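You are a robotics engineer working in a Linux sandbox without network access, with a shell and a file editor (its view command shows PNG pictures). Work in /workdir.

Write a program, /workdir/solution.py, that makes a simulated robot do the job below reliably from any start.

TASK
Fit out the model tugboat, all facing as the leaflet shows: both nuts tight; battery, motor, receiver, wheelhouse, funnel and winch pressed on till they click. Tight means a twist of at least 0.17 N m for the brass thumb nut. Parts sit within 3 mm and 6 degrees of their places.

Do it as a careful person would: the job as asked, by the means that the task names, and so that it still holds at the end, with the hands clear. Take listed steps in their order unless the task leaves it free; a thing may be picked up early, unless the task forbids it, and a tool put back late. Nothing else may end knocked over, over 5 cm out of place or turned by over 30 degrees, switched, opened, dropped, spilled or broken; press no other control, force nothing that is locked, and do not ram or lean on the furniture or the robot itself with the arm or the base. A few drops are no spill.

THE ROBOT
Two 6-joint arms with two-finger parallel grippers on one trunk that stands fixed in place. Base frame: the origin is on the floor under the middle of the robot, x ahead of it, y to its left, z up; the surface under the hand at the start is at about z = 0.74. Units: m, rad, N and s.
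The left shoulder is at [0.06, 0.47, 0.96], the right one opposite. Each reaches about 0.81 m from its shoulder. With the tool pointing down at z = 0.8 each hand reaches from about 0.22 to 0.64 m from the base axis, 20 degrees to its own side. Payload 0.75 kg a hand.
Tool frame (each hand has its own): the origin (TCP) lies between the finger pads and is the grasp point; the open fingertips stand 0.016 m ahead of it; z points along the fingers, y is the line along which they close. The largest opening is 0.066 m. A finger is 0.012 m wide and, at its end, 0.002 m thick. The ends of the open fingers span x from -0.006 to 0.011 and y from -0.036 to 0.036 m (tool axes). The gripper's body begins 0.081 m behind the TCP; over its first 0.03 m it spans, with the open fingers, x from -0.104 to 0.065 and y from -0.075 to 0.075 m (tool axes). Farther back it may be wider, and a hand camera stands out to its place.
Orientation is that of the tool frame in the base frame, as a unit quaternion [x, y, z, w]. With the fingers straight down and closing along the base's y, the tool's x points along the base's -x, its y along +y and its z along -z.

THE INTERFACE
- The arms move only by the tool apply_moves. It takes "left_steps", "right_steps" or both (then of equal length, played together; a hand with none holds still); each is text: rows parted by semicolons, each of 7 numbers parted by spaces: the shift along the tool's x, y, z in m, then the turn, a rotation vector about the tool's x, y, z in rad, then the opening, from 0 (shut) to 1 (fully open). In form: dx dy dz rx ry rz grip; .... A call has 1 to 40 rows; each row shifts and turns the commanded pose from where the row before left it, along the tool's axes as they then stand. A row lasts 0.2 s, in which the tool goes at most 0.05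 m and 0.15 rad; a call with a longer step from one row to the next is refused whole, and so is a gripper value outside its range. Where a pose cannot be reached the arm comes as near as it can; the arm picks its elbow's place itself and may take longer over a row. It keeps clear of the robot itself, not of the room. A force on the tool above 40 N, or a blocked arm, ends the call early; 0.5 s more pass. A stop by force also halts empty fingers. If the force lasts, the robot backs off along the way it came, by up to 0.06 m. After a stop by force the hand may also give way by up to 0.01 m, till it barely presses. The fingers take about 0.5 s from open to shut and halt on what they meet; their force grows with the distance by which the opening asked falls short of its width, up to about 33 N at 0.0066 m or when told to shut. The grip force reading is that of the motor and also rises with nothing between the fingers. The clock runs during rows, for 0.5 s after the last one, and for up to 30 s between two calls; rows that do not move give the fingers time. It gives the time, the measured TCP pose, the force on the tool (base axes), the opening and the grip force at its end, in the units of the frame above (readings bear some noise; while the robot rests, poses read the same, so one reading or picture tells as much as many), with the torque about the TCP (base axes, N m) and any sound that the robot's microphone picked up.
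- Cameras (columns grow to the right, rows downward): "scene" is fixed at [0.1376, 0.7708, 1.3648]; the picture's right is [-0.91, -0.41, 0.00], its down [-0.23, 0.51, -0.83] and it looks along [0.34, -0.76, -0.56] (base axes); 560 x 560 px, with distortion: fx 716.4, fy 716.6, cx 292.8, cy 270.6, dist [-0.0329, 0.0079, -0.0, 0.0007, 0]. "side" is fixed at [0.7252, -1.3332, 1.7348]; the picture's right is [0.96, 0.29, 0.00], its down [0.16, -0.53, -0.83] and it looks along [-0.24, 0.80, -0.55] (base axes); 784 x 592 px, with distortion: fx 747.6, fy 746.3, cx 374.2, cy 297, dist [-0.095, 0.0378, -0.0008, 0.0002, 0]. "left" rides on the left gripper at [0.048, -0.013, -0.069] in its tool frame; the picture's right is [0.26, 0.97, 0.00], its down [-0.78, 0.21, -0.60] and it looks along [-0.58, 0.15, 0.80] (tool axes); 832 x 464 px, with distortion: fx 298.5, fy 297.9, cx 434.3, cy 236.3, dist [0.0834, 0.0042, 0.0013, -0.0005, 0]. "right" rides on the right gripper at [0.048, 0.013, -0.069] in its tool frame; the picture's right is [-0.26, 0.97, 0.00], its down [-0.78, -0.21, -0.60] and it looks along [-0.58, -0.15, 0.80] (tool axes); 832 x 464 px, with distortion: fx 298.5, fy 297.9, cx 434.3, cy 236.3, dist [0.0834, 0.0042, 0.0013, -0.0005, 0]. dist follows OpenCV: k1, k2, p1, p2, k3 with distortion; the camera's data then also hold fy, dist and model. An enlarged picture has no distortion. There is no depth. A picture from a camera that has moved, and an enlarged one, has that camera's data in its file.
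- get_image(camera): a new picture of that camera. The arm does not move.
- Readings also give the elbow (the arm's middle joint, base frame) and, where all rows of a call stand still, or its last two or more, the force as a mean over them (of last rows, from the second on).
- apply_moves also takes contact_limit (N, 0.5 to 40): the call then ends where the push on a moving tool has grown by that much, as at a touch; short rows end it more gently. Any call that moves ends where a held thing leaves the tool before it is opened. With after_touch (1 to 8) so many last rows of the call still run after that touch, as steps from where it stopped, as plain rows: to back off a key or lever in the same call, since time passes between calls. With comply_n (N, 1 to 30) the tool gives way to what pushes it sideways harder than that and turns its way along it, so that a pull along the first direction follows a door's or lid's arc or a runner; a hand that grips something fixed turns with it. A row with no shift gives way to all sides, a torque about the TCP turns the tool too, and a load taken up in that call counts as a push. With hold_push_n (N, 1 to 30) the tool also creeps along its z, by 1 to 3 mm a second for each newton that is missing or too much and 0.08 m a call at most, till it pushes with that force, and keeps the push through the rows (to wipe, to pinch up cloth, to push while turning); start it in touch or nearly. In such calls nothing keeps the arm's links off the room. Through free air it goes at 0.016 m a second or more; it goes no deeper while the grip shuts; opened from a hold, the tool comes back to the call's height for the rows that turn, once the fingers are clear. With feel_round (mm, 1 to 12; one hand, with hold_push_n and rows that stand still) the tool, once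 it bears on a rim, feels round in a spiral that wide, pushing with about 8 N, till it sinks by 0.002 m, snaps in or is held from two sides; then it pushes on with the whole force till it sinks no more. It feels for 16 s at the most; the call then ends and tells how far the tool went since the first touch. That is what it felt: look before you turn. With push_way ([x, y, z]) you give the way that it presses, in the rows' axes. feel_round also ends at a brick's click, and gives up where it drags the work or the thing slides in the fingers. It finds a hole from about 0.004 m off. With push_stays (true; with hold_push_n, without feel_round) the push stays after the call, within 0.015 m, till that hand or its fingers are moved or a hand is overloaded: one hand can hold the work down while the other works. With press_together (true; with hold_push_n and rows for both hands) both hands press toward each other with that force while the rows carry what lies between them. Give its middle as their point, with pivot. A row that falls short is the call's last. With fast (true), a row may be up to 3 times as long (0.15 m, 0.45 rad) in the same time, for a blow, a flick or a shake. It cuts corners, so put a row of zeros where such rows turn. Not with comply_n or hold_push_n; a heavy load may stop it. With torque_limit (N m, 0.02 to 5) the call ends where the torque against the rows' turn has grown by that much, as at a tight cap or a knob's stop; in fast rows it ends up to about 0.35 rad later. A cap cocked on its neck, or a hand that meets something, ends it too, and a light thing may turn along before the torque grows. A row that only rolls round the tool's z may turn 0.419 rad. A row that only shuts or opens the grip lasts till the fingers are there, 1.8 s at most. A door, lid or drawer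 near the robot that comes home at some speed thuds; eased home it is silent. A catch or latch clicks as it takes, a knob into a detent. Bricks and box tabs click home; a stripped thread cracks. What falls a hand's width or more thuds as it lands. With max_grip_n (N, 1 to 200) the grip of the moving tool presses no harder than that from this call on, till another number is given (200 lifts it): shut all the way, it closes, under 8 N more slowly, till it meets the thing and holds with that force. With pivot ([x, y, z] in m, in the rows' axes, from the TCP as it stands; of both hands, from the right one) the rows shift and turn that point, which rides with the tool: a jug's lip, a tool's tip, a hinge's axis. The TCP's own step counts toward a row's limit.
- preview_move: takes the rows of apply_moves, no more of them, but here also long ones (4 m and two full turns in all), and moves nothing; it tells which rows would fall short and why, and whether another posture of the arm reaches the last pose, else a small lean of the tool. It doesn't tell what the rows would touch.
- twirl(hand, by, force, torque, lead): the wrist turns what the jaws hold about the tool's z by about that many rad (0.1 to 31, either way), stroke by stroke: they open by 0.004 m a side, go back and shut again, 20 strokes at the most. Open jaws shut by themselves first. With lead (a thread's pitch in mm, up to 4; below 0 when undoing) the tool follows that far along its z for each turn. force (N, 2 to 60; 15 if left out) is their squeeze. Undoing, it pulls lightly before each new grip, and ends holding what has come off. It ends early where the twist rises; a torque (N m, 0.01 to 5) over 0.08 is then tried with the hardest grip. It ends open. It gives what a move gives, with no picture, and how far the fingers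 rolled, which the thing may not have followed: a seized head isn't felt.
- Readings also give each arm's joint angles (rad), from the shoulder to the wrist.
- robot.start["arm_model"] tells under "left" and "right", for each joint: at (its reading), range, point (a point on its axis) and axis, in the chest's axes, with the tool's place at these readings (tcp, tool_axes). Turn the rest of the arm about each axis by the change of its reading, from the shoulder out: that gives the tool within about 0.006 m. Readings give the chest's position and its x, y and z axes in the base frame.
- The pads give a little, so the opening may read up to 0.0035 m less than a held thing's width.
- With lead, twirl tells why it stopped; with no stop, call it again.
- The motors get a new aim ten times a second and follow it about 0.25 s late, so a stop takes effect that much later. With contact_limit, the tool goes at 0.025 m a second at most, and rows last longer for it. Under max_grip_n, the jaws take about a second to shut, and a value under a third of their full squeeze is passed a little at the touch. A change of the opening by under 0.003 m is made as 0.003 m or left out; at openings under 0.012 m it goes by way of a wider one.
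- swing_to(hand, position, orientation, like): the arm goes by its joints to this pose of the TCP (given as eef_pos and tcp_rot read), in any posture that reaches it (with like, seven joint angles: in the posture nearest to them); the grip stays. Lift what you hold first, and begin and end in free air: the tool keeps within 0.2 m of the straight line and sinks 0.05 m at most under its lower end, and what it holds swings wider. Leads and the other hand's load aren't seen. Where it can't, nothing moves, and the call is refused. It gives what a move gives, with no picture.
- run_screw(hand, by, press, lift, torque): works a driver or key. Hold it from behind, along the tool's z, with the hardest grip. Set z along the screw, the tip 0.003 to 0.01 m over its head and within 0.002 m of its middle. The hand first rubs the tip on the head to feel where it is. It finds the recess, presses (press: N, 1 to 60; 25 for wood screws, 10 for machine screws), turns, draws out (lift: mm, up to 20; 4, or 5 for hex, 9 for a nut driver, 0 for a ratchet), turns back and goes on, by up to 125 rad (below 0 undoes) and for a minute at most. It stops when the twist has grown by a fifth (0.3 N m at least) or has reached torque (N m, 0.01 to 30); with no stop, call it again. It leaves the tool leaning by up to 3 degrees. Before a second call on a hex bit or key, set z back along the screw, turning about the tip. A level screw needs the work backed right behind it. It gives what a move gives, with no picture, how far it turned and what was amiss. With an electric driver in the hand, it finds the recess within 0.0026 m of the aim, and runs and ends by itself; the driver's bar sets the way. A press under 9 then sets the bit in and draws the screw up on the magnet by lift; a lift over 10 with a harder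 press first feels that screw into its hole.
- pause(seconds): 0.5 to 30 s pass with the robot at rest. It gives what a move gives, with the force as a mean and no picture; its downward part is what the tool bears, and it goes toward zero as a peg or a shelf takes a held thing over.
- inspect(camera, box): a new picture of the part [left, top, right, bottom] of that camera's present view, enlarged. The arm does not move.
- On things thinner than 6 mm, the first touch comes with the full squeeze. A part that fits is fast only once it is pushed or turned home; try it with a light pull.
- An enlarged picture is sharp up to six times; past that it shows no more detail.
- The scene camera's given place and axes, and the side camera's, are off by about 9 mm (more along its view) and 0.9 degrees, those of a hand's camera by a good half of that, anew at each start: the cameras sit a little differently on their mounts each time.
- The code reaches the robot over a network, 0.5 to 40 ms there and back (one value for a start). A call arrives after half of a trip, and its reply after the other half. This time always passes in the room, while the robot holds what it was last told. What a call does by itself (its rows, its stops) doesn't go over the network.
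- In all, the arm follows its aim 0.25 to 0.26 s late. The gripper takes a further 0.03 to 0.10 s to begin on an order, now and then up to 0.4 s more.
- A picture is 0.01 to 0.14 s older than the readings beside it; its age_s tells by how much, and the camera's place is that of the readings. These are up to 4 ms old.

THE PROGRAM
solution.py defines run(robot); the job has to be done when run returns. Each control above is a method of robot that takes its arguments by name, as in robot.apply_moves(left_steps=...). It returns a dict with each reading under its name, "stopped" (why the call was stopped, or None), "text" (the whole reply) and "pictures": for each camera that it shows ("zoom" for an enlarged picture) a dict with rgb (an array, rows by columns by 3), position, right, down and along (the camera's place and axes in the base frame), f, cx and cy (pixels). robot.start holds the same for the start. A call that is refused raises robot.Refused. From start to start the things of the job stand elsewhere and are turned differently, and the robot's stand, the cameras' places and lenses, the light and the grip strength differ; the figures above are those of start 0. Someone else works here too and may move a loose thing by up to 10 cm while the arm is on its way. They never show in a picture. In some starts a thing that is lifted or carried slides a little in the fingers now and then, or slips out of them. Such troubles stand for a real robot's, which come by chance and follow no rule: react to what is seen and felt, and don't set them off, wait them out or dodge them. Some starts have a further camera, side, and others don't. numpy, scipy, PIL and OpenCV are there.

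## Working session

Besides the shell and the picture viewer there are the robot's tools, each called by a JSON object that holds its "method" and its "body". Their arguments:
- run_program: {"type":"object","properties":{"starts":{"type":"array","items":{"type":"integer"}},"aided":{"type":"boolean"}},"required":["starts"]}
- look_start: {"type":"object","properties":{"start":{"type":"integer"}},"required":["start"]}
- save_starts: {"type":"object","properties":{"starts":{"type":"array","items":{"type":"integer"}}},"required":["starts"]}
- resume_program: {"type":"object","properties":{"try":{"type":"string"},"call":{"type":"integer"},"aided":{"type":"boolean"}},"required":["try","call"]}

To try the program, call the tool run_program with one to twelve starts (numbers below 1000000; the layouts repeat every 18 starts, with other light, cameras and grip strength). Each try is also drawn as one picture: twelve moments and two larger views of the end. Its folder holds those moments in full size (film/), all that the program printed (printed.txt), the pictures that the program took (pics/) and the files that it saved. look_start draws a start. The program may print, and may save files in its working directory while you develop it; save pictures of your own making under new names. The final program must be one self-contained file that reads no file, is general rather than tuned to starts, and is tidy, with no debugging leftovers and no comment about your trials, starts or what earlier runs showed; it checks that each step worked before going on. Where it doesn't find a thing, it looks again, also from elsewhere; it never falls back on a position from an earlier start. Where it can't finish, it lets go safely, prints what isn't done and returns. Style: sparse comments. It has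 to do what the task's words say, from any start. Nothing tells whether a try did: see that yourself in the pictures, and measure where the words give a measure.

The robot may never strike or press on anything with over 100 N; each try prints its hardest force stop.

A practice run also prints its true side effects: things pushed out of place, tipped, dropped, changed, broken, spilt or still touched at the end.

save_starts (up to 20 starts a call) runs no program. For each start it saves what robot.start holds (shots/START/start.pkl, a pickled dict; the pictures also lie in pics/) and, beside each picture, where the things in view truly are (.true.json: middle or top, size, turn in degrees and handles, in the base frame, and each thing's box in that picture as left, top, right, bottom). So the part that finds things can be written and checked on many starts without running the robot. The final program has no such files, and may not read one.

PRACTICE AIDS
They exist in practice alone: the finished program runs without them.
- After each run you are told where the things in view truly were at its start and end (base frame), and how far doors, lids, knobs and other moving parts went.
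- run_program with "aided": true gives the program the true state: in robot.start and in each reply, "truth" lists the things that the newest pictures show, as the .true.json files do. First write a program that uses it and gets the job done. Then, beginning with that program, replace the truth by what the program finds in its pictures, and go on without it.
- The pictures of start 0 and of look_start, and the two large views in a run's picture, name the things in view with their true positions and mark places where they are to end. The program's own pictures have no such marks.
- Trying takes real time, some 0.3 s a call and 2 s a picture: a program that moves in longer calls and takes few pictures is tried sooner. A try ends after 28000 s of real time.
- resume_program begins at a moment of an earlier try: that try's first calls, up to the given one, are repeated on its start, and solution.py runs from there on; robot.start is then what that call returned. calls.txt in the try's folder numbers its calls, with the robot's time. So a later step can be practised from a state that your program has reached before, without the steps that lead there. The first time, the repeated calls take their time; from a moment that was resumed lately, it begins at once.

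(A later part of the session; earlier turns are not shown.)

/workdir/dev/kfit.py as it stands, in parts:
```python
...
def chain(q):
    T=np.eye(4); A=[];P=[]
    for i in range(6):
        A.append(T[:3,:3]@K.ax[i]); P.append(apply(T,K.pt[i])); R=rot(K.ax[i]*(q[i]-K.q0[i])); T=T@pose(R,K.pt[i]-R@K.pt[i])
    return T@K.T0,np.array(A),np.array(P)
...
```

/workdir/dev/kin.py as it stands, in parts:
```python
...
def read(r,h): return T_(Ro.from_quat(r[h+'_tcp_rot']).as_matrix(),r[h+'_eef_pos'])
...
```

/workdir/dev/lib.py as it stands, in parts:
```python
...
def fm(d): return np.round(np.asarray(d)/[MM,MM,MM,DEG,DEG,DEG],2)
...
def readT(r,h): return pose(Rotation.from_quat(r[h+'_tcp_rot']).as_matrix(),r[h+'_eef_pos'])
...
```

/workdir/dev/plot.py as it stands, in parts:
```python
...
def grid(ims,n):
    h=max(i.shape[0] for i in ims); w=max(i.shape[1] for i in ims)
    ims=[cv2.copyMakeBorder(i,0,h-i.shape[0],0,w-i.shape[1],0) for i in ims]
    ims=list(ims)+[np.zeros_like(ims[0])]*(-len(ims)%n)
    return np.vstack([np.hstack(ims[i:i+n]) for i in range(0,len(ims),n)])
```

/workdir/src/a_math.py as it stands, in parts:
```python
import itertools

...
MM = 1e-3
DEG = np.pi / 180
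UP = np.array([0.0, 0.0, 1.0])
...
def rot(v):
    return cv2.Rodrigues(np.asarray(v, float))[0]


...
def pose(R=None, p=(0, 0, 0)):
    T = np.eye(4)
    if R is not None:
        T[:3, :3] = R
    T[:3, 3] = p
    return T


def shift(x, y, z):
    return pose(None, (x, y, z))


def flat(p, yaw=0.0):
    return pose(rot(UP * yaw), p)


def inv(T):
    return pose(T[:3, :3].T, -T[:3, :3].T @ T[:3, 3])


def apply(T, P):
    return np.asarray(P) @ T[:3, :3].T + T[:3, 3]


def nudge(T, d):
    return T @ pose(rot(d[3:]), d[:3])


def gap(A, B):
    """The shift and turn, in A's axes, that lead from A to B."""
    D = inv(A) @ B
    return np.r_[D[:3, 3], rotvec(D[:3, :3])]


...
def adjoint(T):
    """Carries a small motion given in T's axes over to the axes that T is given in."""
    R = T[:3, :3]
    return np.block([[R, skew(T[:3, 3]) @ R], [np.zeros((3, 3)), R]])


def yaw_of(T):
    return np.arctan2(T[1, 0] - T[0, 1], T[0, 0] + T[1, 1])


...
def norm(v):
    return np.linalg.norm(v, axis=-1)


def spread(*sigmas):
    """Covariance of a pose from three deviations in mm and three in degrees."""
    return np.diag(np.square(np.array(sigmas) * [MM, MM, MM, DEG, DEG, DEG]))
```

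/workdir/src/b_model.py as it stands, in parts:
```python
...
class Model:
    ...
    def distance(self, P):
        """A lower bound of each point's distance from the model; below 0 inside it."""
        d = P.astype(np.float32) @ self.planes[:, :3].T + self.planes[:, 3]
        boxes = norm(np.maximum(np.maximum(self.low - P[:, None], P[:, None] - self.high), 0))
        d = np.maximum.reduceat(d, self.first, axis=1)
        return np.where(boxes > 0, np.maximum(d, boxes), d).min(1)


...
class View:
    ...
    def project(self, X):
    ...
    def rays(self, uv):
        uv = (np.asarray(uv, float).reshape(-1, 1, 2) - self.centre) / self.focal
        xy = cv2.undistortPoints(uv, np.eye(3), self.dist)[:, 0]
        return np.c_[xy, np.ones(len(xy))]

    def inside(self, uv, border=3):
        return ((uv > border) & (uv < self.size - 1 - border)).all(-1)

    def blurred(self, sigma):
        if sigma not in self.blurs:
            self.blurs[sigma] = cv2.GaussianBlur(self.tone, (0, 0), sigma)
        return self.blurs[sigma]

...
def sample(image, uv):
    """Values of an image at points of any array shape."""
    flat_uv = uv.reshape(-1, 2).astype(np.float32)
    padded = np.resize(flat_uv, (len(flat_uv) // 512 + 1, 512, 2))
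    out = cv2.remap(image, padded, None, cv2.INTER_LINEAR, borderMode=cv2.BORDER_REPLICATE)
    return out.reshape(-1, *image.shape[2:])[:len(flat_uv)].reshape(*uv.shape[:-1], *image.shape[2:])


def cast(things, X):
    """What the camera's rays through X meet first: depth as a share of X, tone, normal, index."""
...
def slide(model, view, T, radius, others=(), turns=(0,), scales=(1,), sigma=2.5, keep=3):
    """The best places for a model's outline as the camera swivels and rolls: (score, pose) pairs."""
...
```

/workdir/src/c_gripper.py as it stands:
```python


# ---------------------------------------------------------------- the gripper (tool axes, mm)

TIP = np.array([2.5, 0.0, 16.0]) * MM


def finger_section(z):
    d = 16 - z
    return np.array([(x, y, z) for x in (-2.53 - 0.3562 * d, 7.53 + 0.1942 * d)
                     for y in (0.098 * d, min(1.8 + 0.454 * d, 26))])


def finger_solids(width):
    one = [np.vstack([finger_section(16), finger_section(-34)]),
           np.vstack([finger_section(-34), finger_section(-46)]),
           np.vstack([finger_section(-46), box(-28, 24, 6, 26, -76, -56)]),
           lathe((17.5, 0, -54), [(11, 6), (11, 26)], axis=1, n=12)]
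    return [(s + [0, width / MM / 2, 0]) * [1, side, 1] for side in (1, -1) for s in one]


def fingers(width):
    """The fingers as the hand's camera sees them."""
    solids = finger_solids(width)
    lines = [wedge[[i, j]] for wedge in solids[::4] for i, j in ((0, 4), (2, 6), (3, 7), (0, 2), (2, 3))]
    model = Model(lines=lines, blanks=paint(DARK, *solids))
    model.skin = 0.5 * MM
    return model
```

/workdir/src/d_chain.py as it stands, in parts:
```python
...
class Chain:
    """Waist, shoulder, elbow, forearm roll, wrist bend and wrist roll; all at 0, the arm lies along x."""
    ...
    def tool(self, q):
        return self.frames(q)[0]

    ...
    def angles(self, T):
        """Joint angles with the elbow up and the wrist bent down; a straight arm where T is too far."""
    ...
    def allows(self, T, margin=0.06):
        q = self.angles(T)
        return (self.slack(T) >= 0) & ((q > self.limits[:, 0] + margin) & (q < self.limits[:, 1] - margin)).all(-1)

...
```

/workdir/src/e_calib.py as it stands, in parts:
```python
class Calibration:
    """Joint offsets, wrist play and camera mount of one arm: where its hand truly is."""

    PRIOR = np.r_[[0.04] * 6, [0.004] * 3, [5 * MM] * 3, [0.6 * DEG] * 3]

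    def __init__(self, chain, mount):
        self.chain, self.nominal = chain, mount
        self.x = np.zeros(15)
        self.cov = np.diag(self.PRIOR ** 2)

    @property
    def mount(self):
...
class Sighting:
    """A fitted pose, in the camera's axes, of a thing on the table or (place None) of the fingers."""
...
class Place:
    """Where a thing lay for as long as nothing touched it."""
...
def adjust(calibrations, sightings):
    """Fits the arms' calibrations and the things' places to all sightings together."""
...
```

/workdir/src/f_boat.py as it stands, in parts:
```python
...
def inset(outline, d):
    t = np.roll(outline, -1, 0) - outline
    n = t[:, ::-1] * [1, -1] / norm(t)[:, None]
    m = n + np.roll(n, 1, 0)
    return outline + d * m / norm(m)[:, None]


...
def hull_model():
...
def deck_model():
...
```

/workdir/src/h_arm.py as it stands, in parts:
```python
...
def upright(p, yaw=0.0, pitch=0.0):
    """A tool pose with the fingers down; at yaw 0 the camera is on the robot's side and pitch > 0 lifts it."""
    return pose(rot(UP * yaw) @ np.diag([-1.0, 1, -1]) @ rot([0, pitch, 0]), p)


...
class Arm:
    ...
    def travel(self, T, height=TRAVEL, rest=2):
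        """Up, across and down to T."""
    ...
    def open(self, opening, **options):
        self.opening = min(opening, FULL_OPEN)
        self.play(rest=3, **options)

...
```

```bash
cd /workdir && cat > src/i_find.py <<'E'


# ---------------------------------------------------------------- finding things

def camera(view):
    calibration = view.arm.calibration
    return calibration.tool(view.q) @ calibration.mount


def own_fingers(view):
    return [(fingers(round(view.width, 4)), inv(view.arm.calibration.mount))]


def doubt(view, T, cov):
    """Covariance, in its own axes, of the pose in which the view should show a thing at T."""
    calibration = view.arm.calibration
    J = adjoint(inv(T) @ camera(view))
    slopes = calibration.slopes(view.q)
    return J @ (slopes @ calibration.cov @ slopes.T + SHAKE) @ J.T + cov


def visible(view, P):
    """Where the view shows the points P, and which of them it shows clear of the fingers."""
    if not hasattr(view, 'hidden'):
        uv = np.stack(np.meshgrid(*(np.arange(0, n + 6, 6) for n in view.size)), -1)
        hit = cast(own_fingers(view), view.rays(uv))[3].reshape(uv.shape[:2]) >= 0
        view.hidden = cv2.dilate(hit.astype(np.float32), np.ones((3, 3)))
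    X = apply(inv(camera(view)), P)
    uv = view.project(X)
    return uv, view.inside(uv) & (X[..., 2] > 0.02) & (sample(view.hidden, uv / 6) < 0.1)


def plan_grid(step):
    return np.stack(np.meshgrid(np.arange(0.12, 0.9, step), np.arange(-0.8, 0.8, step), TABLE, indexing='ij'), -1)[:, :, 0]


def flatten(view, P):
    """The view's tones at the points P of a level plane, and the weight that each deserves."""
    uv, shown = visible(view, P)
    sight = camera(view)[:3, 3] - P
    steep = sight[..., 2] / norm(sight)
    return sample(view.blurred(0.8), uv), shown * (steep > 0.45) * steep ** 4


def greenness(tone, weight):
    green = tone @ np.array([-0.5, 1, -0.5], np.float32)
    return np.clip((green - np.median(green[weight > 0])) / 0.08 - 1, -0.3, 1)


def contrast(tone, weight):
    light = tone.mean(2)
    return np.clip(light - cv2.GaussianBlur(light, (0, 0), 4), -0.3, 0.3)


DECK_PATTERN = greenness, [(inset(OUTLINE, -15), -1), (OUTLINE, 1), (box(-75, 69, -22, 22, 0, 0)[[0, 2, 6, 4], :2], -1)]
HULL_PATTERN = contrast, [(inset(OUTLINE, -2), -1), (inset(OUTLINE, 4.3), 1), (inset(OUTLINE, 11), 0)]


def match(pattern, views, height, foot=0.0, keep=6):
    """Likely poses of a boat-shaped thing whose pattern lies at a height over its foot."""
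    feature, shapes = pattern
    step, half = 3 * MM, 64
    P = plan_grid(step) + UP * (foot + height)
    total, weights = 0, 1e-3
    for view in views:
        tone, weight = flatten(view, P)
        if weight.any():
            total, weights = total + feature(tone, weight) * weight, weights + weight
    image = np.pad(np.broadcast_to(total / weights, P.shape[:2]).astype(np.float32), half)
    found = []
    for yaw in np.arange(0, 360, 3) * DEG:
        template = np.zeros((2 * half + 1, 2 * half + 1), np.uint8) + 128
        for outline, value in shapes:
            corners = outline @ rot(UP * yaw)[:2, :2].T * MM / step + half
            cv2.fillPoly(template, [np.round(corners[:, ::-1] * 16).astype(np.int32)], 128 + 100 * value, cv2.LINE_AA, 4)
        score = cv2.matchTemplate(image, template.astype(np.float32) - 128, cv2.TM_CCORR)
        at = np.unravel_index(score.argmax(), score.shape)
        found.append((score[at], flat(P[at] - UP * height, yaw)))
    peaks = [f for i, f in enumerate(found) if f[0] >= max(found[i - 1][0], found[(i + 1) % len(found)][0])]
    return [T for _, T in sorted(peaks, key=lambda f: -f[0])[:keep]]


def settle(model, views, T, cov, others=()):
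    """Fits a model near the pose T (camera's axes), searching as widely as the covariance calls for."""
    view = views[0]
    points = model.points[::len(model.points) // 40 + 1]
    sigmas = np.linalg.cholesky(cov + 1e-12 * np.eye(6)).T
    uv = view.project(apply(T, points))
    near = view.inside(uv, -50)
    if not near.any():
        return Fit(T, np.zeros((6, 6)), 0.0, 0)
    moves = np.array([view.project(apply(nudge(T, d), points[near])) - uv[near] for d in sigmas])
    radius = 2.5 * np.sqrt((moves ** 2).sum((0, 2)).mean())
    starts = [T]
    if radius > 10:
        turn = np.sqrt(np.trace(cov[3:, 3:]))
        turns = np.arange(-int(min(2 * turn, 0.25) / 0.05), int(min(2 * turn, 0.25) / 0.05) + 1) * 0.05
        starts += [S for _, S in slide(model, view, T, min(radius, 90), others, turns, sigma=2.5 if radius < 30 else 4)]
    reaches = (6, 4, 3) if radius < 6 else (10, 6, 3) if radius < 30 else (20, 12, 6, 3)
    fits = [fit(model, views, S, cov * 4, others, reaches, prior=T) for S in starts]
    stiffness = np.linalg.inv(cov * 4)
    return max(fits, key=lambda f: f.support * np.sqrt(f.count) / (1 + gap(T, f.T) @ stiffness @ gap(T, f.T) / 40))
E
python3 - <<'E'
s=open('/workdir/src/c_gripper.py').read()
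s=s.replace("def fingers(width):","@functools.lru_cache(32)\ndef fingers(width):")
open('/workdir/src/c_gripper.py','w').write(s)
s=open('/workdir/src/a_math.py').read()
s=s.replace("import itertools","import functools\nimport itertools")
open('/workdir/src/a_math.py','w').write(s)
E
cat > dev/t2.py <<'E'
from lib import *
HULL,DECK=hull_model(),deck_model()
class FakeArm:
    def __init__(s,st,h):
        s.side=h; s.chain=Chain(st['arm_model'][h],st['chest position']); s.calibration=Calibration(s.chain,inv(readT(st,h))@View(st['pictures'][h]).given)
def mkview(a,pic,r):
    v=View(pic); v.arm=a; v.width=r[a.side+'_width']; v.q=a.chain.angles(v.given@inv(a.calibration.nominal)); return v
def truth(st,k):
    import json,glob
    out={}
    for f in glob.glob(f'/workdir/shots/{k%18}/pics/*.true.json'):
        for t in json.load(open(f))['things']: out[(t['name'].split()[-1],*t['centre'])]=flat((*t['centre'][:2],.74),t['yaw']*DEG)
    return [(k[0],v) for k,v in out.items()]
def boot(st,log,say=print):
    A={h:FakeArm(st,h) for h in('left','right')}; cals=[a.calibration for a in A.values()]; sg=[]
    V={h:[mkview(A[h],l['pic'],l['r']) for l in log if l['hand']==h and l['name']=='survey'] for h in A}
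    for h,a in A.items():
        for v in V[h][:3]:
            F=fingers(round(v.width,4)); M=a.calibration.mount
            f=settle(F,[v],inv(M),adjoint(M)@a.calibration.cov[9:,9:]@adjoint(M).T+spread(.3,.3,.3,.1,.1,.1)); sg.append(Sighting(a.calibration,None,None,f)); adjust(cals,sg); say(h,'fingers',round(f.support,2),f.count,fm(gap(a.calibration.nominal,inv(f.T))))
    def see(m,pl,v,cov=0):
        f=settle(m,[v],inv(camera(v))@pl.T,doubt(v,pl.T,cov),own_fingers(v))
        ok=f.support>0.35 and f.count>40
        if ok: sg.append(Sighting(v.arm.calibration,v.q,pl,f)); adjust(cals,sg)
        return '%.2f/%d/%.0f'%(f.support,f.count,sg[-1].misfit if ok else -1)
    def search(m,pat,views,z,keep=4):
        best=None
        for T in match(pat,views,z,keep=keep):
            v=max(views,key=lambda v:visible(v,apply(T,m.points[::10]))[1].sum())
            f=settle(m,[v],inv(camera(v))@T,doubt(v,T,spread(3,3,1,.1,.1,2)),own_fingers(v)); say('  cand',np.round(T[:2,3],3),round(yaw_of(T)/DEG),round(f.support,2),f.count)
            if best is None or f.support>best[0].support: best=f,v,T
        return best
    P=plan_grid(.01); area=lambda v:(lambda t,w:((greenness(t,w)>.5)*w).sum())(*flatten(v,P))
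    D=None
    for h in A:
        vs=sorted(V[h],key=lambda v:-area(v)); f,v,T=search(DECK,DECK_PATTERN,vs[:1],.003)
        D=D or Place(T); sg.append(Sighting(v.arm.calibration,v.q,D,f)); adjust(cals,sg)
        say(h,'deck',[see(DECK,D,v,spread(1,1,1,.1,.1,.3)) for v in vs[1:]])
    f,v,T=search(HULL,HULL_PATTERN,V['left']+V['right'],.082); H=Place(T); sg.append(Sighting(v.arm.calibration,v.q,H,f)); adjust(cals,sg)
    say('hull',[see(HULL,H,w,spread(1,1,1,.1,.1,.3)) for w in V['left']+V['right'] if w is not v])
    say('misfit',np.round([s.misfit for s in sg]).astype(int).tolist())
    return A,V,H,D,sg
if __name__=='__main__':
  for k in(0,2,7,9):
    st,log=pickle.load(open(f'runs/007_start{k}/log.pkl','rb')); t=time.time()
    A,V,H,D,sg=boot(st,log); tr=dict(truth(st,k))
    for a in A.values(): print(np.round(a.calibration.x*1000,1),np.round(np.sqrt(np.diag(a.calibration.cov))*1000,1)[:9])
    print(k,'hull',fm(gap(tr['hull']@shift(.0044,0,0),H.T)),'deck',fm(gap(tr['deck']@shift(.0044,0,0),D.T)),time.time()-t)
E
python3 dev/t2.py 2>&1 | cut -c1-330
```

```text
left fingers 0.76 193 [ 1.18  2.76 -7.47 -0.35  0.3  -0.33]
left fingers 0.82 194 [ 0.87  2.62 -7.43 -0.42  0.44 -0.39]
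left fingers 0.55 193 [ 1.36  2.8  -7.56 -0.41  0.19 -0.3 ]
right fingers 0.81 254 [-3.2   1.97  4.09  0.46  0.28  0.14]
right fingers 0.71 252 [-3.11  1.97  4.    0.39  0.2   0.14]
right fingers 0.83 253 [-3.16  1.93  4.08  0.41  0.24  0.12]
  cand [0.315 0.049] -93 0.66 529
  cand [0.315 0.052] 87 0.44 564
  cand [0.429 0.208] 24 0.18 257
  cand [0.426 0.202] -156 0.16 259
left deck ['0.64/487/5', '0.67/477/0', '0.59/360/1', '0.61/437/0', '0.78/278/1', '0.50/304/3', '0.62/173/1', '0.68/240/1', '0.00/0/-1']
  cand [0.306 0.04 ] -93 0.57 516
  cand [0.306 0.04 ] 87 0.4 495
  cand [ 0.219 -0.152] 45 0.11 370
  cand [ 0.213 -0.149] 39 0.16 385
right deck ['0.67/580/1', '0.70/405/3', '0.70/270/1', '0.68/171/1', '0.76/117/1', '0.85/45/1', '0.70/125/0', '0.40/83/0', '0.00/0/-1']
  cand [0.474 0.034] -96 0.64 713
  cand [0.474 0.025] 84 0.3 731
  cand [ 0.78 -0.41] 171 0.15 187
  cand [ 0.759 -0.407] -9 0.12 194
hull ['0.74/411/1', '0.75/434/1', '0.69/279/0', '0.67/444/0', '0.62/687/0', '0.67/703/0', '0.73/466/0', '0.66/540/1', '0.60/583/1', '0.90/56/0', '0.74/285/0', '0.67/492/0', '0.61/83/0', '0.57/108/1', '0.67/500/2', '0.73/448/1', '0.60/526/1', '0.67/290/8', '0.90/32/-1']
misfit [0, 1, 1, 1, 2, 2, 2, 16, 2, 1, 1, 1, 7, 0, 0, 7, 4, 2, 2, 0, 1, 1, 1, 2, 2, 1, 1, 0, 0, 0, 0, 0, 1, 1, 0, 0, 0, 0, 1, 1, 1, 1, 8]
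[ -2.3   1.2  -4.3 -11.  -20.6  -6.7  -0.3   0.1   0.1   0.9   2.7  -7.6  -4.9   8.4  -5.4] [1.4 1.7 2.7 1.3 2.2 2.9 0.6 1.  4. ]
[  1.9   0.3  -0.9 -27.8   4.   23.3   1.    0.9  -0.4  -3.2   2.1   3.9  11.3   7.    2.7] [1.6 1.9 3.  1.5 2.4 2.6 0.6 1.  4. ]
0 hull [ 2.78  2.97  0.    0.    0.   -0.53] deck [1.9  2.57 0.   0.   0.   0.26] 7.53192400932312
left fingers 0.78 287 [1.06 3.29 8.99 0.54 0.13 0.36]
left fingers 0.74 287 [0.91 3.23 8.94 0.48 0.19 0.33]
left fingers 0.73 286 [1.08 3.28 8.92 0.49 0.12 0.34]
right fingers 0.85 208 [ 3.84  1.62 -4.37 -0.38 -0.04 -0.36]
right fingers 0.69 208 [ 3.7   1.84 -4.48 -0.26  0.04 -0.35]
right fingers 0.85 208 [ 3.84  1.69 -4.39 -0.34 -0.06 -0.4 ]
  cand [0.36  0.142] -90 0.6 478
  cand [0.36  0.145] 90 0.39 490
  cand [0.258 0.292] -24 0.16 277
  cand [0.264 0.301] -30 0.17 282
left deck ['0.66/535/1', '0.70/404/1', '0.75/533/1', '0.76/356/2', '0.52/524/3', '0.72/437/0', '0.73/439/0', '0.74/244/0', '0.98/8/-1']
  cand [0.369 0.148] -90 0.67 549
  cand [0.369 0.148] 90 0.45 554
  cand [0.426 0.127] -126 0.17 332
  cand [0.417 0.133] -120 0.15 457
right deck ['0.75/364/1', '0.73/273/0', '0.82/179/0', '0.77/106/1', '0.75/69/0', '0.73/117/0', '0.66/109/0', '0.00/0/-1', '0.00/0/-1']
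  cand [0.519 0.166] -87 0.73 571
  cand [0.519 0.154] 93 0.41 562
  cand [0.408 0.382] 180 0.09 768
  cand [0.759 0.322] 57 0.18 272
hull ['0.73/514/1', '0.72/300/1', '0.66/631/0', '0.64/559/1', '0.70/792/1', '0.73/375/0', '0.63/694/1', '0.66/716/2', '0.71/333/1', '0.79/33/-1', '0.68/391/0', '0.87/19/-1', '0.00/0/-1', '0.56/173/1', '0.62/519/0', '0.68/186/0', '0.62/372/0', '0.00/0/-1', '0.00/0/-1']
misfit [0, 0, 0, 1, 1, 1, 11, 5, 1, 1, 4, 1, 0, 0, 1, 2, 1, 1, 0, 0, 0, 0, 0, 0, 1, 1, 0, 1, 1, 0, 1, 2, 1, 0, 0, 0, 0, 0]
[  5.5   4.4  -6.    9.   31.1 -45.8  -0.2  -1.3  -0.    1.1   3.2   8.9   9.5   0.7   5.4] [1.7 1.6 2.5 1.1 1.9 2.2 0.5 1.  4. ]
[ -4.   -5.8  -0.8  29.6 -12.2 -21.9   1.1   0.4   0.5   4.2   1.8  -4.3  -3.2  -6.1  -7.7] [2.1 2.4 3.9 1.8 3.8 3.9 0.9 1.3 4. ]
2 hull [-4.22 -0.92  0.    0.    0.    0.28] deck [-2.79 -0.77  0.    0.    0.    0.42] 6.7028234004974365
left fingers 0.75 225 [-4.05 -0.6  -1.32 -0.1   0.08 -0.09]
left fingers 0.84 227 [-4.28 -0.67 -1.11 -0.11  0.18 -0.12]
left fingers 0.78 225 [-4.   -0.46 -1.4  -0.05  0.06 -0.06]
right fingers 0.81 293 [-0.57 -4.43  7.34  0.1  -0.22  0.27]
right fingers 0.78 293 [-0.62 -4.38  7.31  0.11 -0.19  0.26]
right fingers 0.84 294 [-0.56 -4.4   7.39  0.13 -0.24  0.24]
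  cand [0.312 0.151] -87 0.67 582
  cand [0.312 0.151] 93 0.42 572
  cand [0.36  0.355] -120 0.14 363
  cand [ 0.411 -0.02 ] 144 0.09 392
left deck ['0.50/547/1', '0.66/426/2', '0.63/494/0', '0.60/605/1', '0.58/356/1', '0.49/313/0', '0.67/399/0', '0.66/310/0', '0.03/66/-1']
  cand [0.321 0.178] -93 0.63 436
  cand [0.321 0.178] 87 0.48 451
  cand [0.396 0.145] -135 0.18 400
  cand [0.387 0.154] -129 0.19 453
right deck ['0.79/420/1', '0.77/357/0', '0.75/72/1', '0.00/0/-1', '0.69/150/0', '0.00/0/-1', '0.00/0/-1', '0.00/0/-1', '0.00/0/-1']
  cand [0.531 0.238] 84 0.67 333
  cand [0.531 0.247] -96 0.24 640
  cand [0.747 0.244] 180 0.16 534
  cand [0.708 0.244] 0 0.14 570
hull ['0.68/406/1', '0.71/520/2', '0.60/475/3', '0.54/677/3', '0.60/507/2', '0.64/661/2', '0.67/197/0', '0.55/604/5', '0.56/618/2', '0.67/415/1', '0.00/0/-1', '0.71/205/0', '0.00/0/-1', '0.00/0/-1', '0.88/10/-1', '0.63/438/0', '0.83/33/-1', '0.00/0/-1', '0.00/0/-1']
misfit [0, 0, 0, 0, 0, 0, 6, 1, 6, 6, 1, 3, 0, 1, 1, 16, 1, 0, 1, 0, 0, 2, 1, 1, 1, 2, 1, 0, 5, 2, 1, 0, 0]
[  7.6   1.8  -9.3 -38.9  41.6  85.3  -0.7  -0.9  -0.3  -4.1  -0.6  -1.2  -2.2   2.6  -1.4] [2.1 1.8 2.7 1.2 2.1 2.6 0.6 1.  4. ]
[ -1.9   0.   -0.1  -0.3  44.8 -24.2  -0.2  -0.7   0.2  -0.6  -4.3   7.3   3.3  -4.6   4.2] [2.8 3.6 6.2 2.6 5.  4.6 1.  1.7 4. ]
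7 hull [-4.12  5.24  0.    0.    0.   -0.52] deck [ 2.76 -5.75  0.    0.    0.   -0.28] 5.981973171234131
left fingers 0.67 210 [ 7.48  3.51 -4.37  0.66 -0.09  0.4 ]
left fingers 0.84 212 [ 6.88  3.21 -4.28  0.56  0.19  0.3 ]
left fingers 0.54 212 [ 7.37  3.41 -4.32  0.6  -0.05  0.36]
right fingers 0.84 238 [ 3.99  1.64  1.58  0.46 -0.07  0.18]
right fingers 0.76 237 [ 3.96  1.72  1.49  0.47 -0.05  0.19]
right fingers 0.83 237 [ 4.01  1.67  1.54  0.46 -0.09  0.15]
  cand [ 0.3   -0.086] -81 0.68 465
  cand [ 0.297 -0.083] 99 0.44 466
  cand [0.348 0.109] -123 0.14 421
  cand [0.33  0.103] -111 0.13 434
left deck ['0.56/423/3', '0.57/508/3', '0.63/198/1', '0.55/169/1', '0.70/115/1', '0.74/89/0', '0.98/8/-1', '0.00/0/-1', '0.00/0/-1']
  cand [ 0.291 -0.05 ] -90 0.6 517
  cand [ 0.291 -0.05 ] 90 0.46 494
  cand [ 0.189 -0.203] 24 0.11 482
  cand [ 0.183 -0.188] 15 0.12 449
right deck ['0.71/491/1', '0.70/415/1', '0.69/395/2', '0.67/356/1', '0.79/278/0', '0.64/315/1', '0.67/129/1', '0.82/247/0', '0.00/0/-1']
  cand [ 0.465 -0.062] -90 0.66 664
  cand [ 0.738 -0.515] -24 0.08 302
  cand [ 0.465 -0.071] 90 0.31 664
  cand [ 0.738 -0.515] 156 0.1 318
hull ['0.69/336/1', '0.66/443/0', '0.54/73/0', '0.60/154/1', '0.60/413/0', '0.67/414/0', '0.64/511/1', '0.77/155/0', '0.00/0/-1', '0.76/452/2', '0.73/580/1', '0.63/239/1', '0.67/388/1', '0.65/609/1', '0.66/790/1', '0.73/491/1', '0.65/598/1', '0.73/456/3', '0.86/25/-1']
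misfit [0, 1, 0, 1, 1, 1, 3, 11, 10, 1, 1, 1, 0, 12, 2, 4, 2, 0, 0, 1, 1, 1, 0, 1, 1, 0, 1, 0, 0, 1, 0, 2, 2, 0, 1, 1, 1, 0, 1, 3]
[-18.7   6.1  -6.1  42.7  19.8  78.1  -0.8   0.2   0.3   7.4   3.4  -4.3  11.5  -3.1   5.1] [1.7 2.1 3.5 1.6 2.8 3.3 0.7 1.2 4. ]
[ 14.9  -0.2   0.9 -45.8  22.3   9.6  -0.6  -1.1   0.2   3.7   1.7   1.4  10.7  -0.6   2.6] [1.4 1.7 2.8 1.2 2.  2.3 0.6 0.9 4. ]
9 hull [ 1.4  -4.54  0.    0.    0.    0.21] deck [ 0.36 -4.26  0.    0.    0.    0.11] 6.456643104553223
```

```bash
cd /workdir && sed -i 's/PRIOR = np.r_\[\[0.04\] \* 6, \[0.004\] \* 3,/PRIOR = np.r_[0.02, 0.01, 0.01, [0.045] * 3, [0.002] * 3,/' src/e_calib.py && cat > solution.py <<'E'
import sys; sys.path.insert(0,'/workdir/dev')
from t2 import *
def run(robot):
    A={h:Arm(robot,h) for h in('left','right')}; log=[]
    def rec(a,tag,box=None,**k):
        p=robot.get_image(camera=a.side)['pictures'][a.side] if box is None else robot.inspect(camera=a.side,box=box)['pictures']['zoom']
        log.append(dict(name=tag,hand=a.side,pic=p,r={k:v for k,v in a.reply.items() if k!='pictures'},aim=a.aim,**{'yaw':0,'pitch':0,**k}))
    park=lambda h:A[h].travel(upright((0.27,0.5 if h=='left' else -0.5,1.02)))
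    for h,s in(('left',1),('right',-1)):
        a=A[h]; park('right' if s>0 else 'left')
        for x,y,z,yaw,pitch in((0.28,0.1,1.0,0,15),(0.3,0.12,0.98,-70,10),(0.40,0.3,1.0,0,20),(0.52,0.3,1.0,0,15),(0.5,0.15,1.0,0,20),(0.42,0.1,1.0,-60,10),(0.3,0.0,1.0,0,0),(0.52,0.2,0.98,-90,0),(0.45,0.1,0.98,60,0),(0.3,0.3,1.0,0,10)):
            a.travel(upright((x,s*y,z),s*yaw*DEG,pitch*DEG)); rec(a,'survey')
    B,V,H,D,sg=boot(robot.start,log,lambda *a:0)
    for h in A: A[h].calibration=B[h].calibration
    tr={(t['name'].split()[-1],*t['centre']):(t['name'].split()[-1],flat((*t['centre'][:2],.74),t['yaw']*DEG),t['size']) for t in robot.start['truth']}
    Ht=[t[1] for t in tr.values() if t[0]=='hull'][0]@shift(.0044,0,0); off=H.T[:3,3]-Ht[:3,3]
    for h in('right','left'):
        a=A[h]; done=set()
        for n,T,size in sorted(tr.values(),key=lambda t:norm(t[1][:2,3]-a.chain.shoulder[:2])):
            if n in('hull','deck','drum','base','leaflet') or size[0]==.026==size[1] and size[2]<.02 or n in done or norm(T[:2,3]-a.chain.shoulder[:2])>0.5: continue
            done.add(n); T=shift(*off)@T; P=T[:3,3]+UP*size[2]/2
            for yaw,pitch in((-170,0),(-120,-15),(-70,0),(-20,-15),(0,33),(30,0),(80,-15),(125,0),(170,-15)):
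                R=upright((0,0,0),yaw*DEG,pitch*DEG)@a.calibration.mount; C=pose(R[:3,:3],P-R[:3,2]*0.24); G=C@inv(a.calibration.mount)
                if not a.chain.allows(G) or HULL.distance(apply(inv(H.T)@G,np.vstack(finger_solids(.066))*MM)).min()<0.04: continue
                a.travel(G,height=0.9,rest=3)
                X=apply(inv(a.T@a.calibration.mount),P); u=V[h][0].project(X)
                rec(a,n,[int(u[0]-75),int(u[1]-42),int(u[0]+75),int(u[1]+42)],T=T,yaw=yaw,pitch=pitch)
        park(h)
    pickle.dump((robot.start,log),open('log.pkl','wb'))
    print([(n,sum(l['name']==n for l in log)) for n in dict.fromkeys(l['name'] for l in log)])
E
```

```text
(no output)
```

{"method": "run_program", "body": {"starts": [9,16,13], "aided": true}}

```text
start 9: the program ran to its end; ended at 333 s after 147 calls; force stops 0; side effects: none; picture: runs/008_start9/film.png
truly, at the start (base frame, m): open tugboat hull middle [0.47, -0.06, 0.788], turned -91.0 degrees; green tugboat deck middle [0.296, -0.069, 0.754], turned -88.0 degrees; blue rudder servo middle [0.283, -0.298, 0.754], turned 17.0 degrees; ballast bar middle [0.449, -0.301, 0.748], turned 49.0 degrees; ballast bar middle [0.349, -0.351, 0.748], turned 159.0 degrees; yellow battery pack middle [0.372, 0.206, 0.754], turned 106.0 degrees; drive motor middle [0.463, 0.168, 0.755], turned -158.0 degrees; red radio receiver middle [0.272, 0.192, 0.748], turned -170.0 degrees; brass thumb nut middle [0.454, -0.404, 0.748], turned 151.0 degrees; brass thumb nut middle [0.6, -0.292, 0.748], turned -151.0 degrees; white wheelhouse middle [0.598, 0.023, 0.762], turned -84.0 degrees; orange funnel middle [0.286, -0.411, 0.761], turned 67.0 degrees; towing winch middle [0.621, -0.137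, 0.753], turned -159.0 degrees; capstan drum middle [0.443, -0.49, 0.778], turned -90.0 degrees; planked capstan base middle [0.453, -0.65, 0.798], turned -90.0 degrees
truly, at the end (base frame, m): open tugboat hull middle [0.47, -0.06, 0.788], turned -91.0 degrees; green tugboat deck middle [0.296, -0.069, 0.754], turned -88.0 degrees; blue rudder servo middle [0.283, -0.298, 0.754], turned 17.0 degrees; ballast bar middle [0.449, -0.301, 0.748], turned 49.0 degrees; ballast bar middle [0.349, -0.351, 0.748], turned 159.0 degrees; yellow battery pack middle [0.372, 0.206, 0.754], turned 106.0 degrees; drive motor middle [0.463, 0.168, 0.755], turned -158.0 degrees; red radio receiver middle [0.272, 0.192, 0.748], turned -170.0 degrees; brass thumb nut middle [0.454, -0.404, 0.748], turned 151.0 degrees; brass thumb nut middle [0.6, -0.292, 0.748], turned -151.0 degrees; white wheelhouse middle [0.598, 0.023, 0.762], turned -84.0 degrees; orange funnel middle [0.286, -0.411, 0.761], turned 67.0 degrees; towing winch middle [0.621, -0.137, 0.753], turned -159.0 degrees; capstan drum middle [0.443, -0.49, 0.778], turned -90.0 degrees; brass crown nut middle [0.313, -0.68, 0.748], turned 90.0 degrees; planked capstan base middle [0.453, -0.65, 0.798], turned -90.0 degrees
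[('survey', 20), ('funnel', 8), ('servo', 8), ('bar', 8), ('nut', 8), ('receiver', 8), ('pack', 8)]

start 16: the program ran to its end; ended at 338 s after 152 calls; force stops 0; side effects: none; picture: runs/008_start16/film.png
truly, at the start (base frame, m): open tugboat hull middle [0.509, -0.023, 0.788], turned -91.0 degrees; green tugboat deck middle [0.325, 0.039, 0.754], turned 92.0 degrees; blue rudder servo middle [0.46, -0.271, 0.754], turned -174.0 degrees; ballast bar middle [0.63, -0.099, 0.748], turned 98.0 degrees; ballast bar middle [0.502, -0.244, 0.748], turned -86.0 degrees; yellow battery pack middle [0.441, 0.225, 0.754], turned 13.0 degrees; drive motor middle [0.279, 0.238, 0.755], turned -6.0 degrees; red radio receiver middle [0.529, 0.225, 0.748], turned 74.0 degrees; brass thumb nut middle [0.348, -0.25, 0.748], turned 59.0 degrees; brass thumb nut middle [0.25, -0.187, 0.748], turned 144.0 degrees; white wheelhouse middle [0.665, 0.195, 0.762], turned -117.0 degrees; orange funnel middle [0.425, -0.383, 0.761], turned -72.0 degrees; towing winch middle [0.291, -0.304, 0.753], turned 40.0 degrees
truly, at the end (base frame, m): open tugboat hull middle [0.509, -0.023, 0.788], turned -91.0 degrees; green tugboat deck middle [0.325, 0.039, 0.754], turned 92.0 degrees; blue rudder servo middle [0.46, -0.271, 0.754], turned -174.0 degrees; ballast bar middle [0.63, -0.099, 0.748], turned 98.0 degrees; ballast bar middle [0.502, -0.244, 0.748], turned -86.0 degrees; yellow battery pack middle [0.441, 0.225, 0.754], turned 13.0 degrees; drive motor middle [0.279, 0.238, 0.755], turned -6.0 degrees; red radio receiver middle [0.529, 0.225, 0.748], turned 74.0 degrees; brass thumb nut middle [0.348, -0.25, 0.748], turned 59.0 degrees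; brass thumb nut middle [0.25, -0.187, 0.748], turned 144.0 degrees; white wheelhouse middle [0.665, 0.195, 0.762], turned -117.0 degrees; orange funnel middle [0.425, -0.383, 0.761], turned -72.0 degrees; towing winch middle [0.291, -0.304, 0.753], turned 40.0 degrees; capstan drum middle [0.443, -0.49, 0.778], turned -90.0 degrees; brass crown nut middle [0.313, -0.68, 0.748], turned 90.0 degrees; planked capstan base middle [0.453, -0.65, 0.798], turned -90.0 degrees
[('survey', 20), ('winch', 9), ('nut', 8), ('funnel', 8), ('servo', 6), ('bar', 4), ('motor', 9), ('pack', 6)]

start 13: the program ran to its end; ended at 320 s after 141 calls; force stops 0; side effects: none; picture: runs/008_start13/film.png
truly, at the start (base frame, m): open tugboat hull middle [0.426, 0.137, 0.788], turned -90.0 degrees; green tugboat deck middle [0.28, 0.097, 0.754], turned -91.0 degrees; blue rudder servo middle [0.312, -0.185, 0.754], turned 143.0 degrees; ballast bar middle [0.317, -0.132, 0.748], turned 75.0 degrees; ballast bar middle [0.542, 0.139, 0.748], turned 132.0 degrees; yellow battery pack middle [0.533, 0.283, 0.754], turned 156.0 degrees; drive motor middle [0.404, 0.346, 0.755], turned -18.0 degrees; red radio receiver middle [0.54, 0.064, 0.748], turned 90.0 degrees; brass thumb nut middle [0.389, -0.102, 0.748], turned 37.0 degrees; brass thumb nut middle [0.564, 0.013, 0.748], turned -115.0 degrees; white wheelhouse middle [0.307, 0.342, 0.762], turned 22.0 degrees; orange funnel middle [0.534, -0.161, 0.761], turned 120.0 degrees; towing winch middle [0.381, -0.268, 0.753], turned 133.0 degrees; capstan drum middle [0.393, -0.34, 0.778], turned -90.0 degrees; tugboat leaflet middle [0.71, 0.158, 0.873], turned -93.0 degrees
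truly, at the end (base frame, m): open tugboat hull middle [0.426, 0.137, 0.788], turned -90.0 degrees; green tugboat deck middle [0.28, 0.097, 0.754], turned -91.0 degrees; blue rudder servo middle [0.312, -0.185, 0.754], turned 143.0 degrees; ballast bar middle [0.317, -0.132, 0.748], turned 75.0 degrees; ballast bar middle [0.542, 0.139, 0.748], turned 132.0 degrees; yellow battery pack middle [0.533, 0.283, 0.754], turned 156.0 degrees; drive motor middle [0.404, 0.346, 0.755], turned -18.0 degrees; red radio receiver middle [0.54, 0.064, 0.748], turned 90.0 degrees; brass thumb nut middle [0.389, -0.102, 0.748], turned 37.0 degrees; brass thumb nut middle [0.564, 0.013, 0.748], turned -115.0 degrees; white wheelhouse middle [0.307, 0.342, 0.762], turned 22.0 degrees; orange funnel middle [0.534, -0.161, 0.761], turned 120.0 degrees; towing winch middle [0.381, -0.268, 0.753], turned 133.0 degrees; brass crown nut middle [0.263, -0.53, 0.748], turned 90.0 degrees; planked capstan base middle [0.403, -0.5, 0.798], turned -90.0 degrees; capstan drum middle [0.393, -0.34, 0.778], turned -90.0 degrees
[('survey', 20), ('winch', 9), ('servo', 9), ('bar', 8), ('nut', 6), ('wheelhouse', 7), ('motor', 6)]
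```

```bash
cd /workdir && cat > dev/t3.py <<'E'
from t2 import *
out={}
for k in(9,16,13):
    st,log=pickle.load(open(f'runs/008_start{k}/log.pkl','rb')); A,V,H,D,sg=boot(st,log,lambda *a:0)
    for l in log:
        if l['name']!='survey':
            v=mkview(A[l['hand']],l['pic'],l['r']); out.setdefault(l['name'],[]).append(dict(k=k,pic=l['pic'],cam=camera(v),T0=l['T'],X=inv(v.arm.calibration.mount),yaw=l['yaw']))
pickle.dump(out,open('v/parts.pkl','wb'))
crop=lambda s:cv2.resize(s['pic']['rgb'][:,176:-176,::-1].copy(),None,fx=.7,fy=.7,interpolation=cv2.INTER_AREA)
cv2.imwrite('v/a.png',grid([lab(crop(out[n][i]),f'{n} {i}') for n,ids in(('motor',(0,1,3,4,6)),('winch',(0,1,3,4,6)),('servo',(0,1,3,4,6)),('pack',(0,1,3,4,6)),('wheelhouse',(0,1,2,3,5))) for i in ids],5))
cv2.imwrite('v/b.png',grid([lab(crop(out[n][i]),f'{n} {i}') for n,ids in(('receiver',(0,1,3,4,6)),('bar',(0,1,3,4,6)),('nut',(0,1,3,4,6)),('funnel',(0,1,3,4,6))) for i in ids],5))
E
python3 dev/t3.py
```

```text
(no output)
```

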